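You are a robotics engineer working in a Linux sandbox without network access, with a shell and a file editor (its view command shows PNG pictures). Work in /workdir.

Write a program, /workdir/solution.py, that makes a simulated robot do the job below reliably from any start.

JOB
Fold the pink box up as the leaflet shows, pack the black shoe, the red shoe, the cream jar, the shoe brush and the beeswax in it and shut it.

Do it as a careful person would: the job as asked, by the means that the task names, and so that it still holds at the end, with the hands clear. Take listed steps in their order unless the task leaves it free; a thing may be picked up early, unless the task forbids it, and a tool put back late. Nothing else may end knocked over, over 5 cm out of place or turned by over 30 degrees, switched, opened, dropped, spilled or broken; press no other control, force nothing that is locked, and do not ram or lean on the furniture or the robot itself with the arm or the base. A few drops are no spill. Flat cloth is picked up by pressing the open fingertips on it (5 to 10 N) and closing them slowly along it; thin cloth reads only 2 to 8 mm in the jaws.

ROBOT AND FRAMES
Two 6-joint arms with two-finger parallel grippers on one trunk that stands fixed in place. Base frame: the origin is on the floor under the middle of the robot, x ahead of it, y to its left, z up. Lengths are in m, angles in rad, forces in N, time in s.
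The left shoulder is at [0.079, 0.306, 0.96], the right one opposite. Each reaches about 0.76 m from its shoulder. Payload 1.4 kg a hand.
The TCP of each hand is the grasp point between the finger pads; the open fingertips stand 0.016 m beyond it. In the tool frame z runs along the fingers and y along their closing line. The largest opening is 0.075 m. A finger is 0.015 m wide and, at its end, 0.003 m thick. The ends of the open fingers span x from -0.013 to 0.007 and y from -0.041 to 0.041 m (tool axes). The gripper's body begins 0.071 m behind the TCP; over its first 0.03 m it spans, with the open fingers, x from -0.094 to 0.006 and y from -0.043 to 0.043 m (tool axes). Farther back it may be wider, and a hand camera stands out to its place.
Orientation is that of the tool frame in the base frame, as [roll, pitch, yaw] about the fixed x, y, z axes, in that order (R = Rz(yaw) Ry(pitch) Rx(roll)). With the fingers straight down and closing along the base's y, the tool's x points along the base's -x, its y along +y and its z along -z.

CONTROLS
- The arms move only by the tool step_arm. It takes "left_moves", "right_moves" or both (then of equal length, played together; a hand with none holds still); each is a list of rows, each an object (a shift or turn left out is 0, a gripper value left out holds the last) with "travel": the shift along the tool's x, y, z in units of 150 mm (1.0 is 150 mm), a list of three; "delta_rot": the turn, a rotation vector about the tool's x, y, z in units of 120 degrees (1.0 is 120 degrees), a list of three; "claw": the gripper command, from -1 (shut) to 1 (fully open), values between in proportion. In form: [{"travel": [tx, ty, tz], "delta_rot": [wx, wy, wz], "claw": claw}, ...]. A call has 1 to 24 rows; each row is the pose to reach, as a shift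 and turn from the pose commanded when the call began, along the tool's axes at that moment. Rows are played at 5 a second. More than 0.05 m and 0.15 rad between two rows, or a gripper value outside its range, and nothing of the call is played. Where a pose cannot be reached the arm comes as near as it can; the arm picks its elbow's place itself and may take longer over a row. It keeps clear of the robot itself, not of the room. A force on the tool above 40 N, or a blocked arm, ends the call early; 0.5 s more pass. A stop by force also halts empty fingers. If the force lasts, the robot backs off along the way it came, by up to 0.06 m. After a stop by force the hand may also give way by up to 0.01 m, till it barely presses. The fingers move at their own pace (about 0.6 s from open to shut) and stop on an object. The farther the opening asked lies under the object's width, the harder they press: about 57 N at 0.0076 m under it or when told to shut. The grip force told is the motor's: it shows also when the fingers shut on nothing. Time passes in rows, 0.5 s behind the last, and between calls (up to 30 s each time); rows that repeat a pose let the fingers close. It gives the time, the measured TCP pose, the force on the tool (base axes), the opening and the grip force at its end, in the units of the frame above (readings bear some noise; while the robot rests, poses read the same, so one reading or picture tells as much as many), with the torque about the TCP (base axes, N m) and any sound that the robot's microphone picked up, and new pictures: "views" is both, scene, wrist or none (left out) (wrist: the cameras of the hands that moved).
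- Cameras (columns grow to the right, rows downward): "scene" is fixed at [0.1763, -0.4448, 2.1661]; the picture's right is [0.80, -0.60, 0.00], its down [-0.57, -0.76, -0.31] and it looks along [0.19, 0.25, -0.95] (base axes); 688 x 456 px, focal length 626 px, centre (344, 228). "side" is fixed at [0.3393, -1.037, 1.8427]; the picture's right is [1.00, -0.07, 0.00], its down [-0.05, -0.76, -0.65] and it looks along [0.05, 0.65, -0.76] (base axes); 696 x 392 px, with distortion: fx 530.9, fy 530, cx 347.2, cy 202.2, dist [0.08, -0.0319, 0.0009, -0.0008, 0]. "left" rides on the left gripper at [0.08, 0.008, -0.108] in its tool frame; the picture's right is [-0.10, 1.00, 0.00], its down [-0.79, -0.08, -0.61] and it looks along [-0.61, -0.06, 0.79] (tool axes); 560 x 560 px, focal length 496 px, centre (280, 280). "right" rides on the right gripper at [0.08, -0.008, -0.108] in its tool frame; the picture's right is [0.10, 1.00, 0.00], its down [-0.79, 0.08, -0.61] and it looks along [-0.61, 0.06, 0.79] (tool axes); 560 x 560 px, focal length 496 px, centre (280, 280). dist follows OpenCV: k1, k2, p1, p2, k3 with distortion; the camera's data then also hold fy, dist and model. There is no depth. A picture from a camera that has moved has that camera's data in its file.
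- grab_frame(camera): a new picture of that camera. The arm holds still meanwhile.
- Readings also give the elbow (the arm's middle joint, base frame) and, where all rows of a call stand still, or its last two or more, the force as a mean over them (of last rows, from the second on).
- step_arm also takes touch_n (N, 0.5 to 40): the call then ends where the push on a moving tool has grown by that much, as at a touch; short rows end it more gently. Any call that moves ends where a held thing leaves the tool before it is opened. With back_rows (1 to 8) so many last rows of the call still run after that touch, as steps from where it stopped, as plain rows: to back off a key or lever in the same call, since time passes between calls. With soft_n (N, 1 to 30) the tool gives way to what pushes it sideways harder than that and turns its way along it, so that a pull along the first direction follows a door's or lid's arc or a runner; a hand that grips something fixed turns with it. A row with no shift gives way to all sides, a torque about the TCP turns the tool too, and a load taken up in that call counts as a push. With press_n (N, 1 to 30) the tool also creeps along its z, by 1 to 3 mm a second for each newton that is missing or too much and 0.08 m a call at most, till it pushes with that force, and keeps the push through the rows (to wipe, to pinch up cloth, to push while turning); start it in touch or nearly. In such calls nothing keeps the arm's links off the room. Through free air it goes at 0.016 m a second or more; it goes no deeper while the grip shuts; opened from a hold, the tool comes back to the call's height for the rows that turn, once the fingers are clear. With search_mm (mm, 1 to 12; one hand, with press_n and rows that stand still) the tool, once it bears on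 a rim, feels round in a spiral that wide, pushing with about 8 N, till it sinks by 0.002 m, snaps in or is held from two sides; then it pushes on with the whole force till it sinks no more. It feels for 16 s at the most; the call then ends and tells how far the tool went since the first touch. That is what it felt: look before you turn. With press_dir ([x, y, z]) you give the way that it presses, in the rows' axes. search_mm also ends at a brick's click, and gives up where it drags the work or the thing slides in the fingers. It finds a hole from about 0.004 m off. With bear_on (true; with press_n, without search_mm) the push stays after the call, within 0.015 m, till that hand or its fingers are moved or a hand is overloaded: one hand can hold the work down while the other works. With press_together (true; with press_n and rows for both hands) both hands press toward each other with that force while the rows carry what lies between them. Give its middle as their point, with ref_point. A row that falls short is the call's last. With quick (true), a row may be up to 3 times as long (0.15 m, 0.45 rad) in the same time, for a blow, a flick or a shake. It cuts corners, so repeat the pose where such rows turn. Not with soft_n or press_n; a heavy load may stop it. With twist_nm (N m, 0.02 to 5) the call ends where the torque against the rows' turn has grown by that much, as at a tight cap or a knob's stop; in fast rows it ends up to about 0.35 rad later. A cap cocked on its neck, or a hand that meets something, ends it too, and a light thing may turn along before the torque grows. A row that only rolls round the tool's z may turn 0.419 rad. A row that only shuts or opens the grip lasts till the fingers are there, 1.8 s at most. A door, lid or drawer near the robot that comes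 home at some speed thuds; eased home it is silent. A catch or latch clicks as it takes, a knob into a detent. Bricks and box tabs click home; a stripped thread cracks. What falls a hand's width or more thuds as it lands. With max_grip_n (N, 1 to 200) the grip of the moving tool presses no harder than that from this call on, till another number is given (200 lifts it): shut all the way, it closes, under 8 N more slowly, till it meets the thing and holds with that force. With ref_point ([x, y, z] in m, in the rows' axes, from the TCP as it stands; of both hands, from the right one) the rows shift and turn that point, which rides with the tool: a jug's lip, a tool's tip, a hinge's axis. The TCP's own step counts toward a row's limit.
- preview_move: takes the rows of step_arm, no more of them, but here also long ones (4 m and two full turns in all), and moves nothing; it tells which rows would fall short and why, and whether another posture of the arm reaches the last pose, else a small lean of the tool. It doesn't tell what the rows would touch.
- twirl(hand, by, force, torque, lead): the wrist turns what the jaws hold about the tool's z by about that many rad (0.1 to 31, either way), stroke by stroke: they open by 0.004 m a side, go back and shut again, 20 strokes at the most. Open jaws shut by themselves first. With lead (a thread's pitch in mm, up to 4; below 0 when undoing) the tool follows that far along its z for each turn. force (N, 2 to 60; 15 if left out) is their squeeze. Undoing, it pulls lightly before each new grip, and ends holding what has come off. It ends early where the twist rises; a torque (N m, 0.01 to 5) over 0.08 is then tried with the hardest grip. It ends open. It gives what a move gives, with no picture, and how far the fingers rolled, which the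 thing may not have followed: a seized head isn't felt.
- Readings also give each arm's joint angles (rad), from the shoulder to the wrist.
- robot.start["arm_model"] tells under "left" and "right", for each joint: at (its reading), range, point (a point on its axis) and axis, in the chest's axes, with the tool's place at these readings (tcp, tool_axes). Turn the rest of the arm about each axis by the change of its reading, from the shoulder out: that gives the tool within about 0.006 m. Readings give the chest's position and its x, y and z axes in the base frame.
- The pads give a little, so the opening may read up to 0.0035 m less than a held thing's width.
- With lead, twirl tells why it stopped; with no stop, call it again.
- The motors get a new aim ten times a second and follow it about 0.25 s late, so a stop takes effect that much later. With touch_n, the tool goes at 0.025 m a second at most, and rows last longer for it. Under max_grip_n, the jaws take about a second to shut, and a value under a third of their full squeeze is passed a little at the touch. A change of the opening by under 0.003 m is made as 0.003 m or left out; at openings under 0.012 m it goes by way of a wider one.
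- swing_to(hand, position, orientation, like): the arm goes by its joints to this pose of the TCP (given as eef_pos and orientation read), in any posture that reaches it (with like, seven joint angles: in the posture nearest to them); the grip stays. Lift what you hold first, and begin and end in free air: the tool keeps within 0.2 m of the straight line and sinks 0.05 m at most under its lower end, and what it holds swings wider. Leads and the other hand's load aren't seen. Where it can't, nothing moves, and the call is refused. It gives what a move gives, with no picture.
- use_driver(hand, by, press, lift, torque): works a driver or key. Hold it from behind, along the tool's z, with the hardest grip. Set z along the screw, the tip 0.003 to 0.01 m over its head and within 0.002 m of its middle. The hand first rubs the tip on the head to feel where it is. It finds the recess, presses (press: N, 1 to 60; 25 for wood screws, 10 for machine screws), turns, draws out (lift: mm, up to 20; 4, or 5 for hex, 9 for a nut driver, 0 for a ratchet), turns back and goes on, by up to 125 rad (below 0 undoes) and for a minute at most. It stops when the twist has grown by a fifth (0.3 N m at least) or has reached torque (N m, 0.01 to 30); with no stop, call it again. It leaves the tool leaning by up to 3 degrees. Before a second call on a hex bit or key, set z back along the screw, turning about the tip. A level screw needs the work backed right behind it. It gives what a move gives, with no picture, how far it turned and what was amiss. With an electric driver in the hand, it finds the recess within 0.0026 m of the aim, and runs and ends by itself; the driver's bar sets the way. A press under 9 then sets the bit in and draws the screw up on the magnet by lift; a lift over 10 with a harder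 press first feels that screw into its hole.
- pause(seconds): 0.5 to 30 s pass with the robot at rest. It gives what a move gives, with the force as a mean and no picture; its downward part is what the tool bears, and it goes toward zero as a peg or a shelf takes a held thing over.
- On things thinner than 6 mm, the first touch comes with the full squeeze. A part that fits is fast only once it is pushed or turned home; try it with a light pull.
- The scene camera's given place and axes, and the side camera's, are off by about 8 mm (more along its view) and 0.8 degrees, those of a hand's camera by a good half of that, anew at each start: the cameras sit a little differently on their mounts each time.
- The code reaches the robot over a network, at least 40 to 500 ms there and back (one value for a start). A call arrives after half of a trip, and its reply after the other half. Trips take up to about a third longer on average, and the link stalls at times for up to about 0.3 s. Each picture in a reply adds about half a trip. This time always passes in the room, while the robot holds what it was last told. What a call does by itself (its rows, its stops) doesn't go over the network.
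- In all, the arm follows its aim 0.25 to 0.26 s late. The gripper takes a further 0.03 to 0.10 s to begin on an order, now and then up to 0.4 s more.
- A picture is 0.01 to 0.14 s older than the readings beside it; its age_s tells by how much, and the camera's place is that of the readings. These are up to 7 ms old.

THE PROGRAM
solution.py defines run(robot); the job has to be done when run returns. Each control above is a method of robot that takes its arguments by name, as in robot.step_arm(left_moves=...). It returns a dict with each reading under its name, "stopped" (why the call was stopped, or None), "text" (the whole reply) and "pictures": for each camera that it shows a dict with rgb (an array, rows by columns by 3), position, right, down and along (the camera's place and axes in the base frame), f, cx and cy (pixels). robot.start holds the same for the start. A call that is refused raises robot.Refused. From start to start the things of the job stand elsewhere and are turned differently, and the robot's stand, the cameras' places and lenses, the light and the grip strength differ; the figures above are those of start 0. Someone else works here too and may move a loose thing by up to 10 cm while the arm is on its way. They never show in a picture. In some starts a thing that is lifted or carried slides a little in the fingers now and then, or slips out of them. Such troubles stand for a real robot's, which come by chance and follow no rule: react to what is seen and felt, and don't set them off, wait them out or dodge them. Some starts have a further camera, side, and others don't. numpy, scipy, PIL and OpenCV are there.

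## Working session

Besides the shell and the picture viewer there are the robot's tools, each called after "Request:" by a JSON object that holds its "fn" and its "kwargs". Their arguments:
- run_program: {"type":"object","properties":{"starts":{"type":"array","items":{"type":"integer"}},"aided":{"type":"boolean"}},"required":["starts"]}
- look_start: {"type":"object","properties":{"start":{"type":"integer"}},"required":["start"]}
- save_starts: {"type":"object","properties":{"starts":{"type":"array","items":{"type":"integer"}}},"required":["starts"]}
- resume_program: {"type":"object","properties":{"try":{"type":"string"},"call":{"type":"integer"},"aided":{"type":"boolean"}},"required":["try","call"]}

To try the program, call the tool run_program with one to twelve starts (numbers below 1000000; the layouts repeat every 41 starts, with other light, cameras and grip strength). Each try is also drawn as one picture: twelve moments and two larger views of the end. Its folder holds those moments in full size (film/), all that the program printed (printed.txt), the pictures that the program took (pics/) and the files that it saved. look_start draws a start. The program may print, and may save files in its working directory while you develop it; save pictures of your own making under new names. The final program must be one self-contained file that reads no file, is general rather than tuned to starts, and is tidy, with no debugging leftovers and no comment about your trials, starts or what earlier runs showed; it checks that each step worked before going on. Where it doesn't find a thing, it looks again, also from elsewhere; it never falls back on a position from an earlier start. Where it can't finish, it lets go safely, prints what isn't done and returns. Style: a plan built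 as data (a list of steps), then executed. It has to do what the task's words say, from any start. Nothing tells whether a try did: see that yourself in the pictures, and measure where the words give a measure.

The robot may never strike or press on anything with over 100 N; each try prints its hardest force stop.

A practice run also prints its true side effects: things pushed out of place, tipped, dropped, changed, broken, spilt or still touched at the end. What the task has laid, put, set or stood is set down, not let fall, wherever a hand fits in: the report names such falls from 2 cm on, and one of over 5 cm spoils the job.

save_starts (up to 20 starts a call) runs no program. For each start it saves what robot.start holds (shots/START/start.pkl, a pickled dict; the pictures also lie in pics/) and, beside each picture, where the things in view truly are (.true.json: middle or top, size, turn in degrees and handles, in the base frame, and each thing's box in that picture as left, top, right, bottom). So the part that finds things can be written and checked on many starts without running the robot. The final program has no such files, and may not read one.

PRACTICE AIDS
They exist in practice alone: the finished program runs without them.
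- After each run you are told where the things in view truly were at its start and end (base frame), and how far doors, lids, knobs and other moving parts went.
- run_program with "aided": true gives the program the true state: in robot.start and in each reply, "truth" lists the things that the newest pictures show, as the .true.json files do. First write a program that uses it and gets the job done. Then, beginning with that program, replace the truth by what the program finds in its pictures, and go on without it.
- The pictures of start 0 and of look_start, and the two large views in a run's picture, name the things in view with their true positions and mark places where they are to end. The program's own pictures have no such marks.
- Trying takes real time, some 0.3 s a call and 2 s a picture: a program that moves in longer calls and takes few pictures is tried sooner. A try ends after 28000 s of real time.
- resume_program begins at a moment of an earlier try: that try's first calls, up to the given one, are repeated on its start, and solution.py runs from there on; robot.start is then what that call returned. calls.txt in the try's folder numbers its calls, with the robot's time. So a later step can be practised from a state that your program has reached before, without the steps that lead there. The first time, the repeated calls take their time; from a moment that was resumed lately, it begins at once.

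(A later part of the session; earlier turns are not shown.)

```bash
mkdir -p /workdir/src /workdir/old; cd /workdir; mv e[1-8].py g0.py k0.py k1.py t[1-7].py dry.py tab2.py old/ 2>/dev/null
cat > src/a_geom.py <<'E'
"""Fold the pink box from its flat blank, pack five things into it and shut it.

Lengths are in mm and poses are 4x4 matrices. Angles are in degrees, but for joint angles (rad).
"""
import cv2
import numpy as np
from scipy.ndimage import map_coordinates
from scipy.spatial.transform import Rotation

HANDS = ("left", "right")
OTHER = {"left": "right", "right": "left"}
SIDE = {"left": 1, "right": -1}
TABLE = 740.0


class Stuck(Exception):
    """A step cannot be finished."""


# ---------------------------------------------------------------- poses

def shift(x=0.0, y=0.0, z=0.0):
    pose = np.eye(4)
    pose[:3, 3] = x, y, z
    return pose


def _about(i, j, degrees):
    pose = np.eye(4)
    pose[i, i] = pose[j, j] = cos(degrees)
    pose[j, i] = sin(degrees)
    pose[i, j] = -pose[j, i]
    return pose


def sin(degrees):
    return np.sin(np.radians(degrees))


def cos(degrees):
    return np.cos(np.radians(degrees))


def bearing(x, y):
    return np.degrees(np.arctan2(y, x))


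def wrap(degrees, period=360.0):
    return (degrees + period / 2) % period - period / 2


def rx(degrees):
    return _about(1, 2, degrees)


def ry(degrees):
    return _about(2, 0, degrees)


def rz(degrees):
    return _about(0, 1, degrees)


def pose_of(axes, position):
    pose = shift(*position)
    pose[:3, :3] = axes
    return pose


def nudge(six):
    """The pose of a shift (mm) and a rotation vector (degrees)."""
    return pose_of(cv2.Rodrigues(np.radians(six[3:6]))[0], six[:3])


def inverse(pose):
    return pose_of(pose[:3, :3].T, -pose[:3, :3].T @ pose[:3, 3])


def apply(pose, points):
    return np.asarray(points, float) @ pose[:3, :3].T + pose[:3, 3]


def turn_of(pose):
    return Rotation.from_matrix(pose[:3, :3]).as_rotvec(degrees=True)


def blend(a, b, share):
    step = inverse(a) @ b
    return a @ nudge(np.r_[step[:3, 3], turn_of(step)] * share)


def unit(vectors):
    vectors = np.asarray(vectors, float)
    return vectors / (np.linalg.norm(vectors, axis=-1, keepdims=True) + 1e-12)


# ---------------------------------------------------------------- kinematics

DOWN = ry(180)                      # fingers straight down, closing along y
TIP = 15.0                          # the fingertips' place along the tool's z
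OPEN = 75.0
UPPER_ARM, FOREARM, FOREARM_DROP, WRIST = 264.0, 245.0, 60.0, 74.0
FLANGE = ry(90) @ shift(44.0, 0, 166.4)
AXES = (2, 1, 1, 1, 2, 0)
LOW = np.array([-2.58, -1.536, -1.536, -1.536, -1.536, -2.059])
HIGH = np.array([2.58, 2.059, 1.483, 1.536, 1.536, 2.059])
STIFFNESS = np.array([80e3, 80e3, 80e3, 10e3, 10e3, 10e3])      # N mm / rad
FLEX = np.array([0.5, 0.5, 1.0, 15.0, 15.0, 15.0]) * 1e-6       # rad / N mm, unseen by the motors
FRICTION = np.array([0.004, 0.0045, 0.004, 0.005, 0.005, 0.005])  # rad by which a joint trails
LINK_WEIGHTS = ((1, (0, 0, 132), 12.8), (2, (122, 0, 30), 9.8), (3, (0, 0, 0), 4.4),
                (4, (0, 0, 0), 3.9), (6, (-30, 0, -100), 7.4))


def links(hand, q):
    """The frames of the six joints and of the tool."""
    steps = ((60, 300 * SIDE[hand], 960), (20, 0, 0), (0, 0, UPPER_ARM), (FOREARM, 0, FOREARM_DROP),
             (WRIST, 0, 0), (0, 0, 0))
    frames, frame = [], np.eye(4)
    for step, axis, angle in zip(steps, AXES, np.degrees(q)):
        frame = frame @ shift(*step) @ (rx, ry, rz)[axis](angle)
        frames.append(frame)
    return frames + [frame @ FLANGE]


def forward(hand, q):
    return links(hand, q)[6]


def solve(hand, pose):
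    """Joint angles for a tool pose, and how far they lie inside the arm's limits (below 0: out of reach)."""
    wrist = pose @ inverse(FLANGE)
    x, y, z = wrist[:3, 3] - (60, 300 * SIDE[hand], 960)
    swivel = bearing(x, y)
    axes = rz(-swivel) @ wrist
    pitch, yaw = bearing(axes[0, 0], -axes[2, 0]), np.degrees(np.arcsin(np.clip(axes[1, 0], -1, 1)))
    rest = rz(-yaw) @ ry(-pitch) @ axes
    out, up = np.hypot(x, y) - 20 - WRIST * cos(pitch), z + WRIST * sin(pitch)
    span, lower = np.hypot(out, up), np.hypot(FOREARM, FOREARM_DROP)
    bend = np.degrees(np.arccos(np.clip((span ** 2 - UPPER_ARM ** 2 - lower ** 2) / (2 * UPPER_ARM * lower), -1, 1)))
    shoulder = bearing(up, out) - bearing(UPPER_ARM + lower * cos(bend), lower * sin(bend))
    elbow = bend + bearing(FOREARM, FOREARM_DROP) - 90
    q = np.radians([swivel, shoulder, elbow, wrap(pitch - shoulder - elbow), yaw, bearing(rest[1, 1], rest[2, 1])])
    return q, min(np.minimum(q - LOW, HIGH - q).min(), (UPPER_ARM + lower - 4 - span) / 100)


def torques(frames, point, force, joints=6):
    """The joint torques with which the arm exerts a force at a point."""
    return np.array([np.cross(point - frame[:3, 3], force) @ frame[:3, axis] if i < joints else 0.0
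                     for i, (frame, axis) in enumerate(zip(frames, AXES))])


def sag(hand, q):
    """How far the links bend beyond the motors under their own weight."""
    frames = links(hand, q)
    return FLEX * sum(torques(frames, apply(frames[link], centre), (0, 0, -weight), link + 1)
                      for link, centre, weight in LINK_WEIGHTS)


E
cat > src/b_box.py <<'E'
# ---------------------------------------------------------------- the blank

CARD = 3.0


def _mirrored(half):
    return half + [(-x, y) for x, y in reversed(half)]


def _panels():
    """name: (parent, a point of the crease, bearing away from the crease, outline), all in the flat blank."""
    panels = {
        "base": (None, None, None, _mirrored([(121.5, -70.7), (121.5, 67.4)])),
        "front wall": ("base", (0, -70.7), -90, _mirrored([(121.7, -111.8), (121.7, -70.7)])),
        "wall top": ("front wall", (0, -111.8), -90, _mirrored([(119, -118.4), (119, -111.8)])),
        "inner wall": ("wall top", (0, -118.4), -90, _mirrored([(116.1, -158.3), (119, -118.4)])),
        "back wall": ("base", (0, 67.4), 90, _mirrored([(121.7, 67.4), (121.7, 108.5)])),
        "lid": ("back wall", (0, 108.5), 90, _mirrored([(117.4, 108.5), (117.4, 236.6)])),
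        "lid flap": ("lid", (0, 236.6), 90, _mirrored([(111.9, 236.6), (100.7, 269.1)])),
    }
    for end, sign in (("left", -1), ("right", 1)):
        outward = 90 - 90 * sign
        for name, parent, crease, away, outline in (
                ("side", "base", (121.5, -1.8), outward, [(121.5, -67.4), (162.6, -67.4), (162.6, 63.8), (121.5, 63.8)]),
                ("front ear", end + " side", (142.8, -67.4), -90,
                 [(124.7, -121.2), (150.9, -121.2), (160.9, -101), (160.9, -67.4), (124.7, -67.4)]),
                ("back ear", end + " side", (142.8, 63.8), 90,
                 [(124.7, 63.8), (160.9, 63.8), (160.9, 92), (150.9, 112.2), (124.7, 112.2)]),
                ("wing", "lid", (117.4, 183.0), outward,
                 [(117.4, 114.3), (124.5, 116), (131, 120.7), (138.5, 129.2), (150.3, 149.4), (150.3, 216.9), (117.4, 229.7)]),
                ("tab", "inner wall", None, None, [(50.6, -161.2), (82.5, -161.2), (84.5, -158.3), (48.6, -158.3)])):
            panels[f"{end} {name}"] = (parent, crease and (sign * crease[0], crease[1]), away,
                                       [(sign * x, y) for x, y in outline[::sign]])
    return panels


PANELS = _panels()
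HINGES = [name for name, panel in PANELS.items() if panel[1]]
CREASE = {name: shift(*PANELS[name][1], CARD / 2) @ rz(PANELS[name][2]) for name in HINGES}
UNCREASE = {name: inverse(frame) for name, frame in CREASE.items()}


def _rim(outline, spacing=4.0):
    """Points along a counter-clockwise outline at mid thickness, and the outline's direction there."""
    points, directions = [], []
    for a, b in zip(outline, outline[1:] + outline[:1]):
        a, b = np.array([*a, CARD / 2]), np.array([*b, CARD / 2])
        length = np.linalg.norm(b - a)
        count = int(length // spacing)
        points += [a + (b - a) * (i + 0.5) / count for i in range(count)]
        directions += [(b - a) / length] * count
    return np.array(points), np.array(directions)


RIMS = {name: _rim(panel[3]) for name, panel in PANELS.items()}
SLABS = {name: np.array([(x, y, z) for x, y in panel[3] for z in (0, CARD)]) for name, panel in PANELS.items()}


def unfold(box, angles):
    """The pose that carries each panel from the flat blank to its place."""
    poses = {}
    for name, (parent, crease, _, _) in PANELS.items():
        poses[name] = poses[parent] if parent else box
        if crease:
            poses[name] = poses[name] @ CREASE[name] @ ry(-angles[name]) @ UNCREASE[name]
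    return poses


E
cat > src/c_arm.py <<'E'
# ---------------------------------------------------------------- arms

class Pose:
    """Where the tool is to be: its true pose, the jaws' opening and the force it exerts at a point of the tool."""

    def __init__(self, tool, gap=None, force=(0, 0, 0), at=(0, 0, TIP)):
        self.tool, self.gap = tool, gap
        self.force, self.at = np.array(force, float), np.array(at, float)

    def toward(self, other, share):
        gap = None if other.gap is None else self.gap + (other.gap - self.gap) * share
        at = other.at if other.force.any() else self.at
        return Pose(blend(self.tool, other.tool, share), gap, self.force + (other.force - self.force) * share, at)


class Arm:
    """One arm, steered in true poses: its calibration, give under load and friction are made up for."""

    def __init__(self, cell, hand):
        self.cell, self.hand = cell, hand
        self.goal = Pose(self.tool(), self.gap())
        self.command = self.joints()
        self.aim = self.joints()
        self.trail = np.zeros(6)
        self.trim = np.zeros(6)

    def reading(self, name):
        return self.cell.readings[f"{self.hand}_{name}"]

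    def read_pose(self):
        return pose_of(Rotation.from_euler("xyz", self.reading("orientation")).as_matrix(),
                       np.array(self.reading("eef_pos")) * 1000)

    def joints(self):
        return solve(self.hand, self.read_pose())[0]

    def gap(self):
        return self.reading("finger_gap") * 1000

    def force(self):
        return np.array(self.reading("ft_force"))

    def bent_joints(self):
        """The joint angles with the links' bend under their weight and under the force asked for."""
        q = self.joints()
        load = self.load(q, self.goal) if hasattr(self, "goal") else 0
        return q + sag(self.hand, q) - FLEX * load

    def tool(self):
        return forward(self.hand, self.bent_joints() + self.cell.world.offsets(self.hand))

    def load(self, q, pose):
        frames = links(self.hand, q)
        return torques(frames, apply(frames[6], pose.at), pose.force)

    def plan(self, pose):
        """The readings to expect at a pose, the command that gives them, and the margin to the arm's limits."""
        q, margin = solve(self.hand, pose.tool)
        load = self.load(q, pose)
        expected = q - self.cell.world.offsets(self.hand) - sag(self.hand, q) + FLEX * load
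        command = expected + load / STIFFNESS
        return expected, command, min(margin, solve(self.hand, forward(self.hand, command))[1])

    def margin(self, *poses):
        return min(self.plan(pose)[2] for pose in poses)

    def swing(self, pose):
        """Go by the joints to a pose in free air."""
        expected, command, margin = self.plan(pose)
        if margin < 0:
            raise Stuck(f"the {self.hand} arm cannot reach its place")
        target, sign = forward(self.hand, command), -SIDE[self.hand]
        like = [sign * command[0], command[1], 0.0, command[2] + np.pi / 2, command[3],
                np.pi / 2 - sign * command[4], sign * command[5]]
        self.cell.call("swing_to", hand=self.hand, position=(target[:3, 3] / 1000).tolist(),
                       orientation=Rotation.from_matrix(target[:3, :3]).as_euler("xyz").tolist(),
                       like=[float(angle) for angle in like])
        self.goal = Pose(pose.tool, self.goal.gap)
        self.command, self.aim = command, command
        self.trail, self.trim = np.zeros(6), np.zeros(6)
        if pose.gap is not None and abs(pose.gap - self.goal.gap) > 0.5:
            self.move(pose)

    def rows(self, poses, step, turn):
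        """Cut the way through the poses into rows that the arm can play: (pose, plain command)."""
        rows, last, last_command = [], self.goal, self.aim
        for pose in poses:
            pose = Pose(pose.tool, last.gap if pose.gap is None else pose.gap, pose.force, pose.at)
            _, command, margin = self.plan(pose)
            if margin < 0:
                raise Stuck(f"the {self.hand} arm cannot reach its place")
            way = inverse(forward(self.hand, last_command)) @ forward(self.hand, command)
            count = int(max(np.linalg.norm(way[:3, 3]) / step, np.linalg.norm(turn_of(way)) / turn)) + 1
            for i in range(1, count + 1):
                between = last.toward(pose, i / count)
                rows.append((between, self.plan(between)[1]))
            last, last_command = pose, command
        return rows

    def encode(self, rows):
        """The rows of one call of step_arm; each joint is led by as much as its friction holds it back."""
        origin, moves = inverse(forward(self.hand, self.command)), []
        for pose, aim in rows:
            self.trail = np.clip(self.trail + 2 * (aim - self.aim), -FRICTION, FRICTION)
            self.goal, self.aim = pose, aim
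            self.command = np.clip(aim + self.trail + self.trim, LOW + 0.003, HIGH - 0.003)
            way = origin @ forward(self.hand, self.command)
            moves.append({"travel": (way[:3, 3] / 150).tolist(), "delta_rot": (turn_of(way) / 120).tolist(),
                          "claw": float(np.clip(2 * pose.gap / OPEN - 1, -1, 1))})
        return moves

    def move(self, *poses, step=25.0, turn=6.0, **options):
        return self.cell.play({self: self.rows(poses, step, turn)}, **options)

    def settle(self, within=0.8):
        """Trim the command in free air till the fingertips stand where they should."""
        for _ in range(4):
            miss = inverse(self.goal.tool) @ self.tool()
            if np.linalg.norm(apply(miss, (0, 0, TIP)) - (0, 0, TIP)) < within and np.linalg.norm(turn_of(miss)) < 0.5:
                return
            error = self.plan(self.goal)[0] - self.joints()
            self.trail = np.clip(self.trail + 4 * error, -FRICTION, FRICTION)
            self.trim = np.clip(self.trim + 0.7 * error, -0.012, 0.012)
            self.move(self.goal)

    def resume(self):
        """Take the arm's measured place as its command, after a call that ended short."""
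        self.goal = Pose(np.eye(4), self.goal.gap)
        self.goal.tool = self.tool()
        self.command, self.aim = self.joints(), self.joints()
        self.trail, self.trim = np.zeros(6), np.zeros(6)


class Cell:
    """The robot, its latest readings and what is known of its surroundings."""

    def __init__(self, robot):
        self.robot, self.readings = robot, robot.start
        self.world = World()
        self.arms = {hand: Arm(self, hand) for hand in HANDS}

    def call(self, name, **arguments):
        reply = getattr(self.robot, name)(**arguments)
        if "left_eef_pos" in reply:
            self.readings = reply
        return reply

    def play(self, rows, **options):
        """Play rows for one arm or both; False if they were cut short."""
        count = max(len(way) for way in rows.values())
        for first in range(0, count, 24):
            moves = {f"{arm.hand}_moves": arm.encode((way + way[-1:] * count)[:count][first:first + 24])
                     for arm, way in rows.items()}
            reply = self.call("step_arm", **moves, **options)
            if reply["stopped"] or "out of reach" in reply["text"]:
                for arm in rows:
                    arm.resume()
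                return False
        return True

    def look(self, camera):
        picture = self.call("grab_frame", camera=camera)["pictures"][camera]
        return View(camera, picture, self.arms.get(camera))


E
cat > src/d_see.py <<'E'
# ---------------------------------------------------------------- seeing

# One finger's outline as its hand camera sees it (tool axes, y counted from the pad).
FINGER = np.array([(-34.28, 0, -24), (-6.22, 0, 15.04), (6.55, 0, 15.04), (6.55, 2.73, 15.04),
                   (6.55, 7.46, -11.94), (6.55, 15.39, -31)])
FINGER_SAMPLES = ((0.05, 0.93, 14), (0.2, 0.8, 4), (0.35, 0.65, 3), (0.12, 0.85, 8), (0.12, 0.9, 10))


class View:
    """One picture, with what the robot read when it was taken."""

    def __init__(self, camera, picture, arm=None):
        self.camera, self.focal = camera, picture["f"]
        self.centre = np.array([picture["cx"], picture["cy"]], float)
        axes = Rotation.from_matrix(np.c_[picture["right"], picture["down"], picture["along"]]).as_matrix()
        self.mount = pose_of(axes, np.array(picture["position"]) * 1000)
        if arm:
            self.mount = inverse(arm.read_pose()) @ self.mount
            self.joints, self.gap = arm.bent_joints(), arm.gap()
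        self.rgb = cv2.GaussianBlur(picture["rgb"].astype(np.float32), (0, 0), 0.8)
        red, green, blue = np.moveaxis(self.rgb, 2, 0)
        self.bright = self.rgb.max(2)
        self.redness, self.blueness = (red - green) / (red + green + 10), (blue - green) / (blue + green + 10)
        lit = np.percentile(self.bright[:len(red) * 2 // 3], 70)
        self.clear = cv2.erode((self.bright > 0.45 * lit).astype(np.uint8), np.ones((5, 5))) > 0
        card = self.clear & (self.redness > 0.1) & (self.redness < 0.24) & (self.blueness > -0.05)
        self.card_redness = np.median(self.redness[card]) if card.sum() > 300 else 0.16
        self.pink = np.clip((self.redness - self.card_redness) / 0.16 + 1, -0.2, 1.2)
        self.clear &= (self.redness < self.card_redness + 0.14) & ((self.pink < 0.4) | (self.blueness > -0.08))

    def pixels(self, points):
        """Where points, given in the camera's frame, fall in the picture."""
        return points[..., :2] / np.maximum(points[..., 2:], 5) * self.focal + self.centre

    def hull(self, points):
        return cv2.convexHull(np.round(np.clip(self.pixels(points), -9000, 9000)).astype(np.int32))


def sample(image, pixels, outside=0.0, order=1):
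    return map_coordinates(image, [pixels[..., 1], pixels[..., 0]], order=order, cval=outside, output=np.float32)


def find_edges(image, usable, pixels, normals, reach, least):
    """Along each normal, the offset of the image's steepest fall, and whether there is one."""
    offsets = np.arange(-reach - 2, reach + 2.1, 0.5)
    spots = pixels[:, None] + normals[:, None] * offsets[:, None]
    values, good = sample(image, spots), sample(usable.astype(np.uint8), spots, order=0)
    fall = (values[:, :-6] - values[:, 6:]) * good[:, :-6] * good[:, 6:] * good[:, 3:-3]
    offsets = offsets[3:-3]
    best = np.clip((fall * (1 - 0.3 * abs(offsets) / reach)).argmax(1), 1, len(offsets) - 2)
    before, peak, after = (fall[np.arange(len(best)), best + i] for i in (-1, 0, 1))
    found = (peak > least) & (before > 0) & (after > 0) & (peak >= 0.95 * np.maximum(before, after))
    return offsets[best] + np.clip(0.25 * (before - after) / np.minimum(before - 2 * peak + after, -1e-6), -0.5, 0.5), found


class World:
    """A Kalman filter over the box's place and creases, the arms' joint offsets and the cameras' mounts."""

    BOX = np.arange(3)
    ANGLE = {name: 3 + i for i, name in enumerate(HINGES)}
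    OFFSETS = {"left": np.arange(17, 23), "right": np.arange(23, 29)}
    MOUNT = {"left": np.arange(29, 35), "right": np.arange(35, 41), "scene": np.arange(41, 47)}
    JITTER = np.arange(47, 53)

    def __init__(self):
        joints, mount = [1.0, 1.0, 1.0, 3.0, 3.0, 3.0], [4.5, 4.5, 5.0, 0.35, 0.35, 0.35]
        spread = ([50, 50, 20] + [0.05] * len(HINGES) + joints * 2 + mount * 2 + [8, 8, 14, 0.8, 0.8, 0.8]
                  + [0.7, 0.7, 0.7, 0.12, 0.12, 0.12])
        self.state, self.covariance = np.zeros(len(spread)), np.diag(np.square(spread))

    def offsets(self, hand):
        return np.radians(self.state[self.OFFSETS[hand]])

    def box(self, state=None):
        x, y, yaw = (self.state if state is None else state)[self.BOX]
        return shift(x, y, TABLE) @ rz(yaw)

    def angle(self, name):
        return self.state[self.ANGLE[name]]

    def panels(self, state=None):
        state = self.state if state is None else state
        return unfold(self.box(state), {name: state[i] for name, i in self.ANGLE.items()})

    def camera(self, view, state=None):
        state = self.state if state is None else state
        pose = view.mount @ nudge(state[self.MOUNT[view.camera]]) @ nudge(state[self.JITTER])
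        if view.camera in HANDS:
            pose = forward(view.camera, view.joints + np.radians(state[self.OFFSETS[view.camera]])) @ pose
        return pose

    def doubt_box(self, shift_by, turn_by):
        self.covariance[self.BOX, self.BOX] += np.square([shift_by, shift_by, turn_by])

    def set_angle(self, name, angle, spread):
        self._reset(self.ANGLE[name], angle, spread)

    def _reset(self, index, value, spread):
        self.state[index] = value
        self.covariance[index, :] = self.covariance[:, index] = 0
        self.covariance[index, index] = np.square(spread)

    def _fit(self, state, active, measure, reaches):
        """Iterate edge search and a robust Gauss-Newton step; gives the state, its covariance and the last misses."""
        prior, state = np.linalg.inv(self.covariance), state.copy()
        for reach in reaches:
            offset, expected = measure(state, reach)
            misses, slopes = offset(state), np.zeros((0, len(state)))
            if len(misses) < 12:
                return self.state, self.covariance, misses, expected
            slopes = np.zeros((len(misses), len(state)))
            for i in active:
                moved = state.copy()
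                moved[i] += 0.01
                slopes[:, i] = (offset(moved) - misses) / 0.01
            scale, step = max(0.7, reach / 5), np.zeros(len(state))
            for _ in range(6):
                weights = 1 / (1 + ((misses + slopes @ step) / scale) ** 2) / (2 * scale) ** 2
                information = prior + slopes.T @ (slopes * weights[:, None])
                step = -np.linalg.solve(information, slopes.T @ (weights * misses) + prior @ (state - self.state))
            state += step
            misses = misses + slopes @ step
        return state, np.linalg.inv(information), misses, expected

    def _accept(self, state, covariance):
        self.state, self.covariance = state, covariance
        self._reset(self.JITTER, 0.0, [0.7, 0.7, 0.7, 0.12, 0.12, 0.12])

    def see_fingers(self, view):
        """Calibrate a hand camera's mount from the outline of its own fingers."""
        points = np.concatenate([FINGER[i] + np.linspace(*shares)[:, None] * (FINGER[i + 1] - FINGER[i])
                                 for i, shares in enumerate(FINGER_SAMPLES)]) + (0, view.gap / 2, 0)
        along = np.concatenate([np.tile(unit(FINGER[i + 1] - FINGER[i]), (shares[2], 1))
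                                for i, shares in enumerate(FINGER_SAMPLES)])
        points, along = np.r_[points, points * (1, -1, 1)], np.r_[along, -along * (1, -1, 1)]
        index = self.MOUNT[view.camera]

        def pixels(state, at):
            return view.pixels(apply(inverse(view.mount @ nudge(state[index])), at))

        def measure(state, reach):
            start = pixels(state, points)
            normals = unit(pixels(state, points + along) - start) @ [[0, -1], [1, 0]]
            offsets, found = find_edges(-view.bright, view.bright >= 0, start, normals, reach, 25)
            edges = start + normals * offsets[:, None]
            return (lambda trial: ((pixels(trial, points) - edges) * normals).sum(1)[found]), len(points)

        state, covariance, misses, expected = self._fit(self.state, index, measure, (35, 25, 12, 8, 5, 3, 3))
        good = (abs(misses) < 0.8).sum() > 0.7 * expected
        if good:
            self._accept(state, covariance)
        return good

    def _outline(self, view, state, free):
        """The rim points that stand against the background: per panel, and all their pixels and outward normals."""
        to_camera = inverse(self.camera(view, state))
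        poses = {name: to_camera @ pose for name, pose in self.panels(state).items()}
        covered = np.zeros(view.pink.shape, np.uint8)
        for name, pose in poses.items():
            cv2.fillConvexPoly(covered, view.hull(apply(pose, SLABS[name])), 1)
        rims, spots, normals = {}, [], []
        for name, pose in poses.items():
            points, along = RIMS[name]
            eye = inverse(pose)[:3, 3]
            across = unit(np.cross(along, points - eye))
            across *= np.sign((across * np.cross(along, (0, 0, 1))).sum(1))[:, None]
            points = points + np.sign(across[:, 2:]) * (0, 0, CARD / 2)
            seen = apply(pose, points)
            spot = view.pixels(seen)
            normal = unit(view.pixels(apply(pose, points + along)) - spot) @ [[0, -1], [1, 0]]
            normal *= np.sign(((view.pixels(apply(pose, points + across)) - spot) * normal).sum(1))[:, None]
            keep = seen[:, 2] > 30
            for distance in (2, (2 + free) / 2, free):
                keep &= sample(covered, spot + normal * distance, 1, 0) == 0
            rims[name] = points[keep]
            spots.append(spot[keep])
            normals.append(normal[keep])
        return rims, np.concatenate(spots), np.concatenate(normals)

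    def see_box(self, view, start=None, reaches=(14, 8, 5, 3, 3)):
        """Fit the box's outline; gives the share of the outline in view that matches, and takes a good fit over."""
        def measure(state, reach):
            rims, spots, normals = self._outline(view, state, reach + 3)
            offsets, found = find_edges(view.pink, view.clear, spots, normals, reach, 0.3)
            edges = spots + normals * offsets[:, None]

            def offset(trial):
                to_camera, poses = inverse(self.camera(view, trial)), self.panels(trial)
                seen = np.concatenate([apply(to_camera @ poses[name], points) for name, points in rims.items()])
                return ((view.pixels(seen) - edges) * normals).sum(1)[found]

            clear = view.clear.astype(np.uint8)
            return offset, (sample(clear, spots + 4 * normals, 0, 0) * sample(clear, spots - 4 * normals, 0, 0)).sum()

        loose = [i for i in self.ANGLE.values() if self.covariance[i, i] > 0.01]
        active = np.r_[self.BOX, loose, self.OFFSETS.get(view.camera, []), self.MOUNT[view.camera], self.JITTER].astype(int)
        state, covariance, misses, expected = self._fit(self.state if start is None else start, active, measure, reaches)
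        share = (abs(misses) < 1.3).sum() / max(expected, 30)
        if share > 0.6:
            self._accept(state, covariance)
        return share

    def search_box(self, view, shift_by, turn_by, start=None, grain=8.0):
        """The state with the box at the place, within the given ranges, where its outline suits the picture best."""
        state = (self.state if start is None else start).copy()
        poses, box = self.panels(state), self.box(state)
        camera = self.camera(view, state)
        wide = View.__new__(View)
        wide.focal, wide.centre, wide.pink = 300.0, np.array([450.0, 450.0]), np.zeros((900, 900))
        wide.camera, wide.mount, wide.joints = view.camera, view.mount, getattr(view, "joints", None)
        rims, spots, normals = self._outline(wide, state, 8)
        points = np.concatenate([apply(poses[name], rim) for name, rim in rims.items()])
        outward = np.c_[normals, np.zeros(len(normals))] @ camera[:3, :3].T
        points, outward = points[::3], outward[::3]
        probes = apply(inverse(box), np.concatenate([points + outward * grain * k for k in (-0.7, -2, 0.7, 2)]))
        signs = np.repeat([1, 1, -1, -1], len(points))
        vote = cv2.GaussianBlur(np.where(view.clear, np.clip(2 * view.pink - 1, -1, 1), 0).astype(np.float32), (0, 0), 1.5)
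        steps = np.arange(-(shift_by // grain), shift_by // grain + 1) * grain
        shifts = np.array([(x, y, 0) for x in steps for y in steps])
        to_camera, best = inverse(camera), (-np.inf, None)
        for turn in np.arange(-(turn_by // (grain / 2)), turn_by // (grain / 2) + 1) * grain / 2:
            seen = apply(to_camera @ box @ rz(turn), probes) + (shifts @ to_camera[:3, :3].T)[:, None]
            scores = sample(vote, view.pixels(seen), order=0) @ signs
            if scores.max() > best[0]:
                best = scores.max(), (*shifts[scores.argmax(), :2], turn)
        state[self.BOX] += best[1]
        return state


E
cat > off1.py <<'E'
import pickle,time,sys
exec(''.join(open('src/'+f).read() for f in ('a_geom.py','b_box.py','c_arm.py','d_see.py')))
np.set_printoptions(precision=2,suppress=True,linewidth=200)
class R: pass
for run in ('036_start18','036_start13'):
    V=pickle.load(open(f'runs/{run}/views.pkl','rb')); r=R(); r.start=V[0]['r']; c=Cell(r); w=c.world; b=V[0]['box']; print(b)
    sc=[v for v in V if v['h']=='scene'][0]; v=View('scene',sc['pic']); t=time.time()
    w.state[:3]=430,-130,0; s=w.search_box(v,160,180,grain=16); print(s[:3],time.time()-t); s=w.search_box(v,20,8,s,4); print(s[:3]); w.state[:3]=s[:3]; print(w.see_box(v,s,(4,3,2,2)),w.state[:3],time.time()-t)
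    for x in V:
        h=x['h']
        if h=='scene': continue
        c.readings=x['r']; v=View(h,x['pic'],c.arms[h]); t=time.time(); first=w.covariance[w.OFFSETS[h][4],w.OFFSETS[h][4]]>1
        if first: print('fingers',w.see_fingers(v),w.state[w.MOUNT[h]])
        s=w.search_box(v,48,8) if first else None
        sh=w.see_box(v,s,(30,20,14,8,5,3,3) if first else (14,8,5,3,3))
        print(h,'%.2f'%sh,w.state[:3],w.state[w.OFFSETS[h]],w.state[w.MOUNT[h]],'%.1fs'%(time.time()-t))
    print(np.sqrt(np.diag(w.covariance))[np.r_[:3,17:23,29:35]])
E
python3 off1.py
```

```text
Traceback (most recent call last):
  File "/workdir/off1.py", line 6, in <module>
    V=pickle.load(open(f'runs/{run}/views.pkl','rb')); r=R(); r.start=V[0]['r']; c=Cell(r); w=c.world; b=V[0]['box']; print(b)
                                                                                   ~~~~^^^
  File "<string>", line 366, in __init__
  File "<string>", line 247, in __init__
  File "<string>", line 276, in tool
  File "<string>", line 271, in bent_joints
  File "<string>", line 261, in joints
  File "<string>", line 257, in read_pose
  File "<string>", line 254, in reading
KeyError: 'right_orientation'
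```

```bash
cd /workdir; sed -i "s/r.start=V\[0\]\['r'\]/r.start=pickle.load(open('shots\/18\/start.pkl','rb'))/" off1.py; python3 off1.py
```

```text
{'name': 'pink box inside', 'top': [0.369, -0.077, 0.743], 'size': [0.216, 0.101], 'yaw': -2.0}
[382. -66.   0.] 0.3123970031738281
[382. -70.  -2.]
0.9658119658119658 [379.92 -76.24  -2.18] 0.35876035690307617
fingers True [ 3.19 -3.05 -8.51  0.1   0.18  0.44]
left 0.99 [378.52 -69.94  -1.87] [-0.47 -0.42 -0.43 -2.    1.92  3.35] [ 3.25 -3.09 -8.5   0.08  0.16  0.45] 0.1s
left 1.02 [383.29 -68.3   -2.42] [ 0.24 -0.27 -0.73 -2.05  2.05  4.54] [ 3.2  -2.95 -8.53  0.14  0.18  0.46] 0.0s
left 1.00 [382.52 -69.71  -2.23] [ 0.04 -0.29 -0.64 -2.16  1.92  4.24] [ 2.92 -2.99 -8.57  0.12  0.28  0.45] 0.0s
left 0.99 [382.04 -69.48  -2.23] [ 0.04 -0.35 -0.49 -2.24  1.83  4.24] [ 2.97 -3.22 -8.51  0.02  0.27  0.46] 0.0s
left 1.01 [381.75 -69.19  -2.2 ] [-0.   -0.42 -0.44 -2.16  1.86  4.1 ] [ 3.19 -3.23 -8.44  0.02  0.18  0.47] 0.0s
left 1.01 [381.52 -69.1   -2.17] [-0.03 -0.48 -0.35 -2.19  1.87  4.07] [ 3.15 -3.21 -8.45  0.03  0.2   0.46] 0.0s
left 0.98 [381.24 -68.7   -2.2 ] [-0.   -0.53 -0.24 -2.24  1.88  4.14] [ 3.09 -3.17 -8.47  0.05  0.22  0.46] 0.0s
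left 0.98 [380.68 -68.48  -2.21] [-0.   -0.66 -0.04 -2.31  1.87  4.15] [ 3.1  -3.07 -8.51  0.09  0.22  0.46] 0.0s
left 0.97 [380.76 -68.63  -2.19] [-0.02 -0.64 -0.07 -2.27  1.87  4.09] [ 3.19 -3.09 -8.48  0.08  0.19  0.47] 0.0s
left 0.98 [380.63 -68.51  -2.2 ] [-0.01 -0.7  -0.02 -2.29  1.87  4.1 ] [ 3.12 -3.07 -8.49  0.09  0.21  0.46] 0.0s
left 1.00 [380.56 -68.81  -2.17] [-0.05 -0.64 -0.08 -2.25  1.89  4.02] [ 3.08 -3.04 -8.51  0.1   0.22  0.46] 0.0s
left 0.88 [380.56 -69.04  -2.16] [-0.04 -0.59 -0.17 -2.21  1.82  4.07] [ 2.9  -3.05 -8.51  0.1   0.29  0.46] 0.0s
left 0.99 [380.53 -69.04  -2.16] [-0.04 -0.6  -0.17 -2.2   1.83  4.05] [ 2.96 -3.06 -8.5   0.09  0.27  0.46] 0.0s
left 1.01 [380.57 -69.03  -2.15] [-0.05 -0.58 -0.18 -2.2   1.82  4.04] [ 2.92 -3.07 -8.52  0.08  0.29  0.46] 0.0s
fingers True [-0.77  1.   -3.48  0.24  0.03 -0.18]
right 1.00 [373.16 -75.48  -3.29] [ 0.03  0.38 -1.03  0.28 -1.89  3.31] [-0.72  1.16 -3.5   0.31  0.01 -0.17] 0.1s
right 1.01 [372.68 -75.91  -3.36] [-0.17  0.52 -1.18  0.33 -1.67  3.06] [-0.47  1.25 -3.53  0.35 -0.08 -0.15] 0.0s
right 0.93 [371.18 -77.42  -3.59] [ 0.17 -0.25 -0.26  0.07 -1.82  3.56] [-0.15  1.5  -3.61  0.46 -0.2  -0.13] 0.0s
right 0.99 [370.66 -78.59  -3.64] [-0.21 -0.33 -0.18  0.13 -1.72  3.21] [ 0.01  1.3  -3.57  0.37 -0.26 -0.13] 0.0s
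right 0.99 [370.42 -79.02  -3.67] [-0.32 -0.28 -0.23  0.24 -1.72  3.13] [-0.13  1.1  -3.53  0.29 -0.21 -0.14] 0.0s
right 1.02 [370.51 -79.06  -3.65] [-0.37 -0.21 -0.34  0.3  -1.65  3.07] [-0.15  1.07 -3.56  0.27 -0.2  -0.14] 0.0s
right 0.99 [370.56 -79.13  -3.64] [-0.38 -0.17 -0.36  0.31 -1.64  3.03] [-0.2   1.08 -3.6   0.27 -0.18 -0.14] 0.0s
right 1.01 [370.32 -79.41  -3.67] [-0.36 -0.27 -0.22  0.25 -1.65  3.06] [-0.2   1.12 -3.56  0.29 -0.18 -0.14] 0.0s
right 1.01 [370.06 -79.68  -3.71] [-0.39 -0.29 -0.25  0.34 -1.63  3.07] [-0.21  1.14 -3.59  0.3  -0.17 -0.14] 0.0s
right 0.85 [369.54 -80.39  -3.78] [-0.42 -0.48  0.04  0.24 -1.65  3.12] [-0.28  1.15 -3.6   0.3  -0.15 -0.14] 0.0s
right 1.00 [369.93 -80.31  -3.71] [-0.42 -0.42 -0.06  0.29 -1.64  3.07] [-0.3   1.15 -3.58  0.3  -0.14 -0.14] 0.0s
right 1.00 [369.89 -80.66  -3.71] [-0.51 -0.46 -0.04  0.29 -1.6   2.95] [-0.17  1.27 -3.63  0.35 -0.19 -0.13] 0.0s
right 1.01 [369.93 -80.66  -3.7 ] [-0.5  -0.45 -0.08  0.33 -1.59  2.93] [-0.18  1.22 -3.59  0.33 -0.19 -0.13] 0.0s
right 1.01 [369.89 -80.76  -3.7 ] [-0.53 -0.45 -0.09  0.37 -1.58  2.9 ] [-0.13  1.22 -3.57  0.34 -0.21 -0.13] 0.0s
[0.58 0.69 0.11 0.1  0.12 0.19 0.13 0.06 0.2  0.39 0.18 0.29 0.06 0.12 0.13]
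{'name': 'pink box inside', 'top': [0.387, -0.031, 0.743], 'size': [0.216, 0.101], 'yaw': 83.0}
[366. -18.  80.] 0.3554210662841797
[374. -18.  82.]
0.946969696969697 [375.22 -20.48  82.76] 0.4033801555633545
fingers True [-2.24 -2.23 -5.89 -0.24 -0.19 -0.24]
left 0.75 [379.43 -32.11  82.63] [ 0.2  -0.28  0.08  1.08 -1.16  1.42] [-2.19 -2.27 -5.89 -0.26 -0.21 -0.23] 0.1s
left 1.01 [377.93 -32.84  82.85] [-0.03 -0.42  0.25  1.3  -0.93  0.85] [-2.26 -2.35 -5.89 -0.3  -0.18 -0.23] 0.0s
left 0.98 [378.17 -32.47  82.66] [ 0.19 -0.19 -0.04  1.51 -0.96  1.3 ] [-2.33 -2.45 -5.85 -0.34 -0.15 -0.22] 0.0s
left 0.98 [378.07 -32.36  82.65] [ 0.2  -0.19 -0.03  1.5  -0.94  1.28] [-2.34 -2.53 -5.84 -0.37 -0.15 -0.22] 0.0s
left 1.00 [377.28 -31.47  82.64] [ 0.22 -0.2   0.07  1.63 -0.81  1.3 ] [-2.34 -3.13 -5.77 -0.63 -0.15 -0.2 ] 0.0s
left 0.99 [377.19 -30.92  82.64] [ 0.25 -0.29  0.22  1.59 -0.85  1.38] [-2.44 -3.19 -5.7  -0.65 -0.11 -0.2 ] 0.0s
left 1.00 [377.18 -31.13  82.64] [ 0.23 -0.25  0.15  1.61 -0.83  1.33] [-2.37 -3.16 -5.7  -0.64 -0.13 -0.2 ] 0.0s
left 1.03 [376.99 -30.88  82.68] [ 0.23 -0.29  0.23  1.59 -0.85  1.33] [-2.48 -3.24 -5.7  -0.67 -0.09 -0.2 ] 0.0s
left 0.99 [377.   -30.74  82.67] [ 0.25 -0.33  0.27  1.55 -0.9   1.33] [-2.32 -3.18 -5.67 -0.64 -0.15 -0.2 ] 0.0s
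left 1.01 [377.36 -31.1   82.72] [ 0.19 -0.28  0.26  1.43 -0.79  1.12] [-1.91 -3.23 -5.69 -0.66 -0.31 -0.18] 0.0s
left 0.99 [377.58 -30.94  82.69] [ 0.21 -0.24  0.2   1.44 -0.78  1.17] [-1.89 -3.21 -5.65 -0.65 -0.31 -0.18] 0.0s
left 0.98 [377.53 -30.92  82.7 ] [ 0.2  -0.25  0.21  1.44 -0.78  1.14] [-1.88 -3.22 -5.65 -0.65 -0.31 -0.18] 0.0s
left 0.98 [377.41 -30.89  82.7 ] [ 0.21 -0.24  0.23  1.43 -0.79  1.17] [-1.88 -3.23 -5.63 -0.66 -0.31 -0.18] 0.0s
left 0.99 [377.49 -30.74  82.65] [ 0.25 -0.24  0.22  1.41 -0.82  1.24] [-1.78 -3.17 -5.65 -0.63 -0.35 -0.17] 0.0s
fingers True [  1.61   0.44 -15.09   0.05  -0.06  -0.29]
right 1.01 [378.08 -30.15  82.76] [-0.41  0.03  0.18  2.85 -0.34  1.36] [  1.62   0.46 -15.1    0.06  -0.06  -0.29] 0.1s
right 0.98 [374.36 -33.37  82.11] [-0.73 -0.06  0.56  2.96 -0.29  1.3 ] [  1.29   0.63 -14.98   0.15   0.06  -0.31] 0.0s
right 0.98 [374.02 -33.45  82.04] [-0.91  0.12 -0.03  3.35 -0.14  1.13] [  0.95   1.18 -15.04   0.39   0.18  -0.32] 0.0s
right 0.99 [374.06 -33.53  82.05] [-0.95  0.13  0.02  3.32 -0.17  1.06] [  0.92   1.05 -15.03   0.33   0.2   -0.32] 0.0s
right 1.04 [373.81 -33.66  82.01] [-0.97  0.09  0.1   3.33 -0.21  1.16] [  0.58   1.1  -15.01   0.36   0.32  -0.34] 0.0s
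right 0.99 [373.26 -34.23  81.92] [-1.19 -0.04  0.56  3.08  0.08  0.93] [  0.61   0.72 -14.92   0.2    0.31  -0.36] 0.0s
right 1.01 [373.03 -34.35  81.88] [-1.16 -0.13  0.66  3.05  0.01  1.07] [  0.45   0.67 -14.89   0.18   0.36  -0.37] 0.0s
right 0.98 [372.94 -34.4   81.86] [-1.13 -0.18  0.73  3.02 -0.    1.17] [  0.51   0.59 -14.89   0.15   0.34  -0.37] 0.0s
right 0.97 [372.65 -34.67  81.81] [-1.1  -0.27  0.87  2.98 -0.04  1.28] [  0.46   0.55 -14.92   0.12   0.36  -0.37] 0.0s
right 0.97 [372.79 -34.47  81.82] [-1.08 -0.29  0.9   2.92 -0.04  1.3 ] [  0.53   0.48 -14.9    0.1    0.34  -0.38] 0.0s
right 1.01 [372.62 -34.59  81.79] [-1.04 -0.31  0.89  3.02 -0.07  1.38] [  0.69   0.37 -14.84   0.06   0.28  -0.38] 0.0s
right 0.99 [372.67 -34.6   81.8 ] [-1.02 -0.38  1.01  2.93 -0.03  1.35] [  0.9    0.26 -14.74   0.03   0.2   -0.38] 0.0s
right 0.88 [372.67 -34.61  81.8 ] [-1.02 -0.32  0.9   2.99 -0.01  1.31] [  1.05   0.24 -14.74   0.02   0.14  -0.37] 0.0s
right 0.99 [372.71 -34.54  81.81] [-1.01 -0.33  0.93  2.96 -0.    1.32] [  1.06   0.25 -14.72   0.03   0.14  -0.37] 0.0s
[0.59 0.74 0.12 0.1  0.15 0.24 0.15 0.08 0.21 0.41 0.2  0.29 0.07 0.13 0.13]
```

```bash
cd /workdir; cat > off2.py <<'E'
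import pickle,time,sys
from scipy.optimize import least_squares
exec(''.join(open('src/'+f).read() for f in ('a_geom.py','b_box.py','c_arm.py','d_see.py')))
np.set_printoptions(precision=2,suppress=True,linewidth=200)
class R: pass
data=[]
for run in ('036_start18','036_start13'):
    V=pickle.load(open(f'runs/{run}/views.pkl','rb')); r=R(); r.start=pickle.load(open('shots/18/start.pkl','rb')); c=Cell(r); w=c.world; b=V[0]['box']
    w.state[:3]=b['top'][0]*1000,b['top'][1]*1000,b['yaw']; views=[]
    for x in V:
        h=x['h']
        if h=='scene': continue
        c.readings=x['r']; v=View(h,x['pic'],c.arms[h]); v.q=c.arms[h].joints(); first=w.covariance[w.OFFSETS[h][4],w.OFFSETS[h][4]]>1
        if first: w.see_fingers(v)
        w.see_box(v,w.search_box(v,48,8) if first else None,(30,20,14,8,5,3,3)); views.append(v)
    st,cov=w.state.copy(),w.covariance.copy(); D=[]
    for v in views:
        w.state=st.copy(); w.covariance=np.eye(53)*1e-6; J=w.JITTER; w.covariance[J,J]=np.square([20,20,20,4,4,4]); keep={}
        w._accept=lambda s,cv:keep.update(s=s,c=cv); sh=w.see_box(v,None,(8,5,3,3))
        if sh>0.9: D.append(dict(h=v.camera,q=v.q,mount=v.mount,cam=inverse(w.box())@w.camera(v,keep['s']),C=keep['c'][np.ix_(J,J)]))
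    data.append((b,D,st))
    del w._accept
pickle.dump(data,open('v/rel.pkl','wb'))
E
python3 off2.py; cat > off3.py <<'E'
import pickle,time,sys
from scipy.optimize import least_squares
exec(''.join(open('src/'+f).read() for f in ('a_geom.py','b_box.py','c_arm.py','d_see.py')))
np.set_printoptions(precision=2,suppress=True,linewidth=200)
data=pickle.load(open('v/rel.pkl','rb'))
STEPS=np.array(((60,0,960),(20,0,0),(0,0,264),(245,0,60),(74,0,0),(0,0,0)),float)
G=dict(off=np.array([1,1,1,3,3,3.]),mount=np.array([.7,.7,.3,.3,.3,.3]),flex=np.ones(6),base=np.array([5,5,5,.5,.5]),links=np.ones(15)*2,axes=np.ones(10)*.5,gain=np.ones(6)*.02,lash=np.ones(6)*.5,tool=np.array([3,3,3,2,2.]))
for b,D,st in data:
  for d in D: d['sag']=sag(d['h'],d['q']); d['L']=np.linalg.cholesky(np.linalg.inv(d['C']+np.diag([.3]*3+[.003]*3))).T
  for use in (['off','mount'],['off','mount','flex'],*[['off','mount','flex',k] for k in ('base','links','axes','gain','lash','tool')]):
    n=sum(len(G[k]) for k in use)
    def un(y):
        P={k:0*G[k] for k in G}; i=0
        for k in use: P[k]=y[i:i+len(G[k])]*G[k]; i+=len(G[k])
        return P
    def f(x,raw=False):
        B=inverse(shift(b['top'][0]*1000+x[0]*.4,b['top'][1]*1000+x[1]*.4,740)@rz(b['yaw']+x[2]*.3)); res=[x]; E=[]
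        for k,h in enumerate(HANDS):
            P=un(x[3+n*k:3+n*(k+1)]); M=nudge(st[World.MOUNT[h]]*[1,1,1,1,1,1]+P['mount'])
            for d in D:
                if d['h']!=h: continue
                q=np.degrees(d['q']*(1+P['gain'])+d['sag']*(1+P['flex']))+P['off']+P['lash']*np.tanh(d['sag']/FLEX/100); T=shift(0,300*SIDE[h],0)
                for j in range(6):
                    T=T@shift(*(STEPS[j]+(P['base'][:3] if j==0 else P['links'][3*j-3:3*j]))); o=[a for a in range(3) if a!=AXES[j]]; e=P['base'][3:] if j==0 else P['axes'][2*j-2:2*j]
                    if e.any(): T=T@(rx,ry,rz)[o[0]](e[0])@(rx,ry,rz)[o[1]](e[1])
                    T=T@(rx,ry,rz)[AXES[j]](q[j])
                e=inverse(d['cam'])@B@T@FLANGE@nudge(np.r_[P['tool'],0])@d['mount']@M; e=np.r_[e[:3,3],np.degrees(cv2.Rodrigues(e[:3,:3].copy())[0][:,0])]; E.append(e); res.append(d['L']@e)
        return np.array(E) if raw else np.concatenate(res)
    r=least_squares(f,np.zeros(3+2*n),max_nfev=6); print(use[-1].ljust(6),'cost',round(r.cost),len(D),np.median(abs(f(r.x,True)),0),r.x[:3],*[un(r.x[3+n*k:3+n*(k+1)])[use[-1]] for k in (0,1)])
E
python3 off3.py
```

```text
mount  cost 128 27 [0.87 0.68 0.45 0.13 0.09 0.07] [ 1.2  -3.43 -4.19] [-0.    1.41 -0.25  0.09 -0.03  0.02] [-0.02 -0.41  0.18  0.01 -0.04  0.03]
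flex   cost 115 27 [0.67 0.9  0.5  0.15 0.07 0.06] [ 1.19 -3.   -4.38] [ 0.   -0.4  -0.75 -0.06  0.13  0.35] [ 0.   -0.98 -1.41 -0.3  -0.06  0.86]
base   cost 51 27 [0.64 0.88 0.41 0.12 0.08 0.06] [ 0.09  0.1  -1.35] [-9.49 -6.48  4.36  0.07 -0.16] [4.01 0.26 1.45 0.14 0.09]
links  cost 88 27 [0.79 0.9  0.54 0.16 0.08 0.07] [ 0.24 -1.57 -4.39] [-0.25 -0.37  1.12 -0.72 -0.37 -0.17 -0.01 -0.37 -0.75 -1.12 -0.37  0.52 -1.94 -0.71  0.52] [ 1.08  1.09  1.93 -0.87  1.09  1.16  1.4   1.09 -0.26 -1.19  1.09  0.34  0.84 -1.59  0.34]
axes   cost 76 27 [0.75 0.81 0.44 0.15 0.08 0.06] [ 0.98 -1.58 -4.15] [ 0.75 -0.3  -0.39 -0.05 -0.34 -0.04  0.27  0.24  0.13  0.05] [ 0.05 -0.18  0.42 -0.01  0.31  0.02 -0.47  0.32  0.27 -0.06]
gain   cost 91 27 [0.64 0.92 0.55 0.18 0.05 0.06] [ 2.23 -1.57 -4.46] [ 0.   -0.   -0.   -0.01 -0.   -0.  ] [-0.01  0.    0.01  0.   -0.   -0.  ]
lash   cost 111 27 [0.76 0.82 0.42 0.16 0.07 0.07] [ 1.13 -2.96 -4.35] [-0.   -0.11  0.02  0.09 -0.05  0.06] [ 0.    0.03 -0.05  0.05  0.19  0.16]
tool   cost 108 27 [0.89 0.71 0.44 0.17 0.06 0.07] [ 0.76 -2.41 -4.14] [-0.44  0.25 -3.13  0.04  0.13] [ 0.24 -0.02  0.51  0.03 -0.08]
mount  cost 455 26 [1.23 2.05 1.13 0.23 0.2  0.13] [-17.69  -2.89  -3.43] [ 0.07 -0.46  0.35 -0.03 -0.01 -0.02] [ 0.33 -0.01  0.81  0.06  0.05 -0.19]
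flex   cost 378 26 [0.96 1.72 1.01 0.31 0.12 0.16] [-13.79  -1.48  -2.97] [ 0.   -1.32 -0.57  0.29 -1.18  0.02] [ 0.   -4.79  0.99  0.06 -1.3  -0.  ]
base   cost 50 26 [0.73 0.73 0.64 0.17 0.1  0.05] [-0.43  0.06 -0.75] [ 9.16 -0.45 -3.34 -0.11 -0.79] [17.85 -3.42 -3.56 -0.18 -0.97]
links  cost 310 26 [0.83 1.06 1.08 0.19 0.14 0.08] [-10.18  -0.39  -2.6 ] [ 0.19  1.17  1.81  0.66  1.17 -0.93  1.03  1.17  0.69 -1.98  1.17  0.2   3.04 -0.88  0.2 ] [ 1.59 -0.95 -2.18  1.33 -0.95  5.66  0.95 -0.95  1.47  1.57 -0.95  0.79  6.45  0.89  0.79]
axes   cost 351 26 [0.92 1.49 0.97 0.29 0.13 0.13] [-12.52  -1.28  -3.15] [ 0.77 -0.01  0.45 -0.44  0.03 -0.26 -0.03  0.19  0.21 -0.04] [ 0.31 -0.13 -0.4  -0.03 -0.27  0.05  0.39  1.17  0.02  0.01]
gain   cost 296 26 [0.97 1.52 1.04 0.27 0.11 0.14] [-10.4   -0.8   -2.63] [-0.01  0.    0.01  0.    0.01  0.  ] [-0.01 -0.    0.02  0.03  0.01  0.  ]
lash   cost 358 26 [1.01 1.46 1.12 0.31 0.15 0.13] [-13.1   -1.52  -2.84] [ 0.    0.24 -0.11  0.41 -0.01  0.08] [ 0.    0.57 -0.48 -0.39  0.01  0.04]
tool   cost 363 26 [1.02 1.54 1.08 0.23 0.12 0.1 ] [-13.38  -1.45  -2.77] [-0.33  0.16  1.01 -0.05 -0.19] [-0.61  0.66  4.93  0.13 -0.2 ]
```

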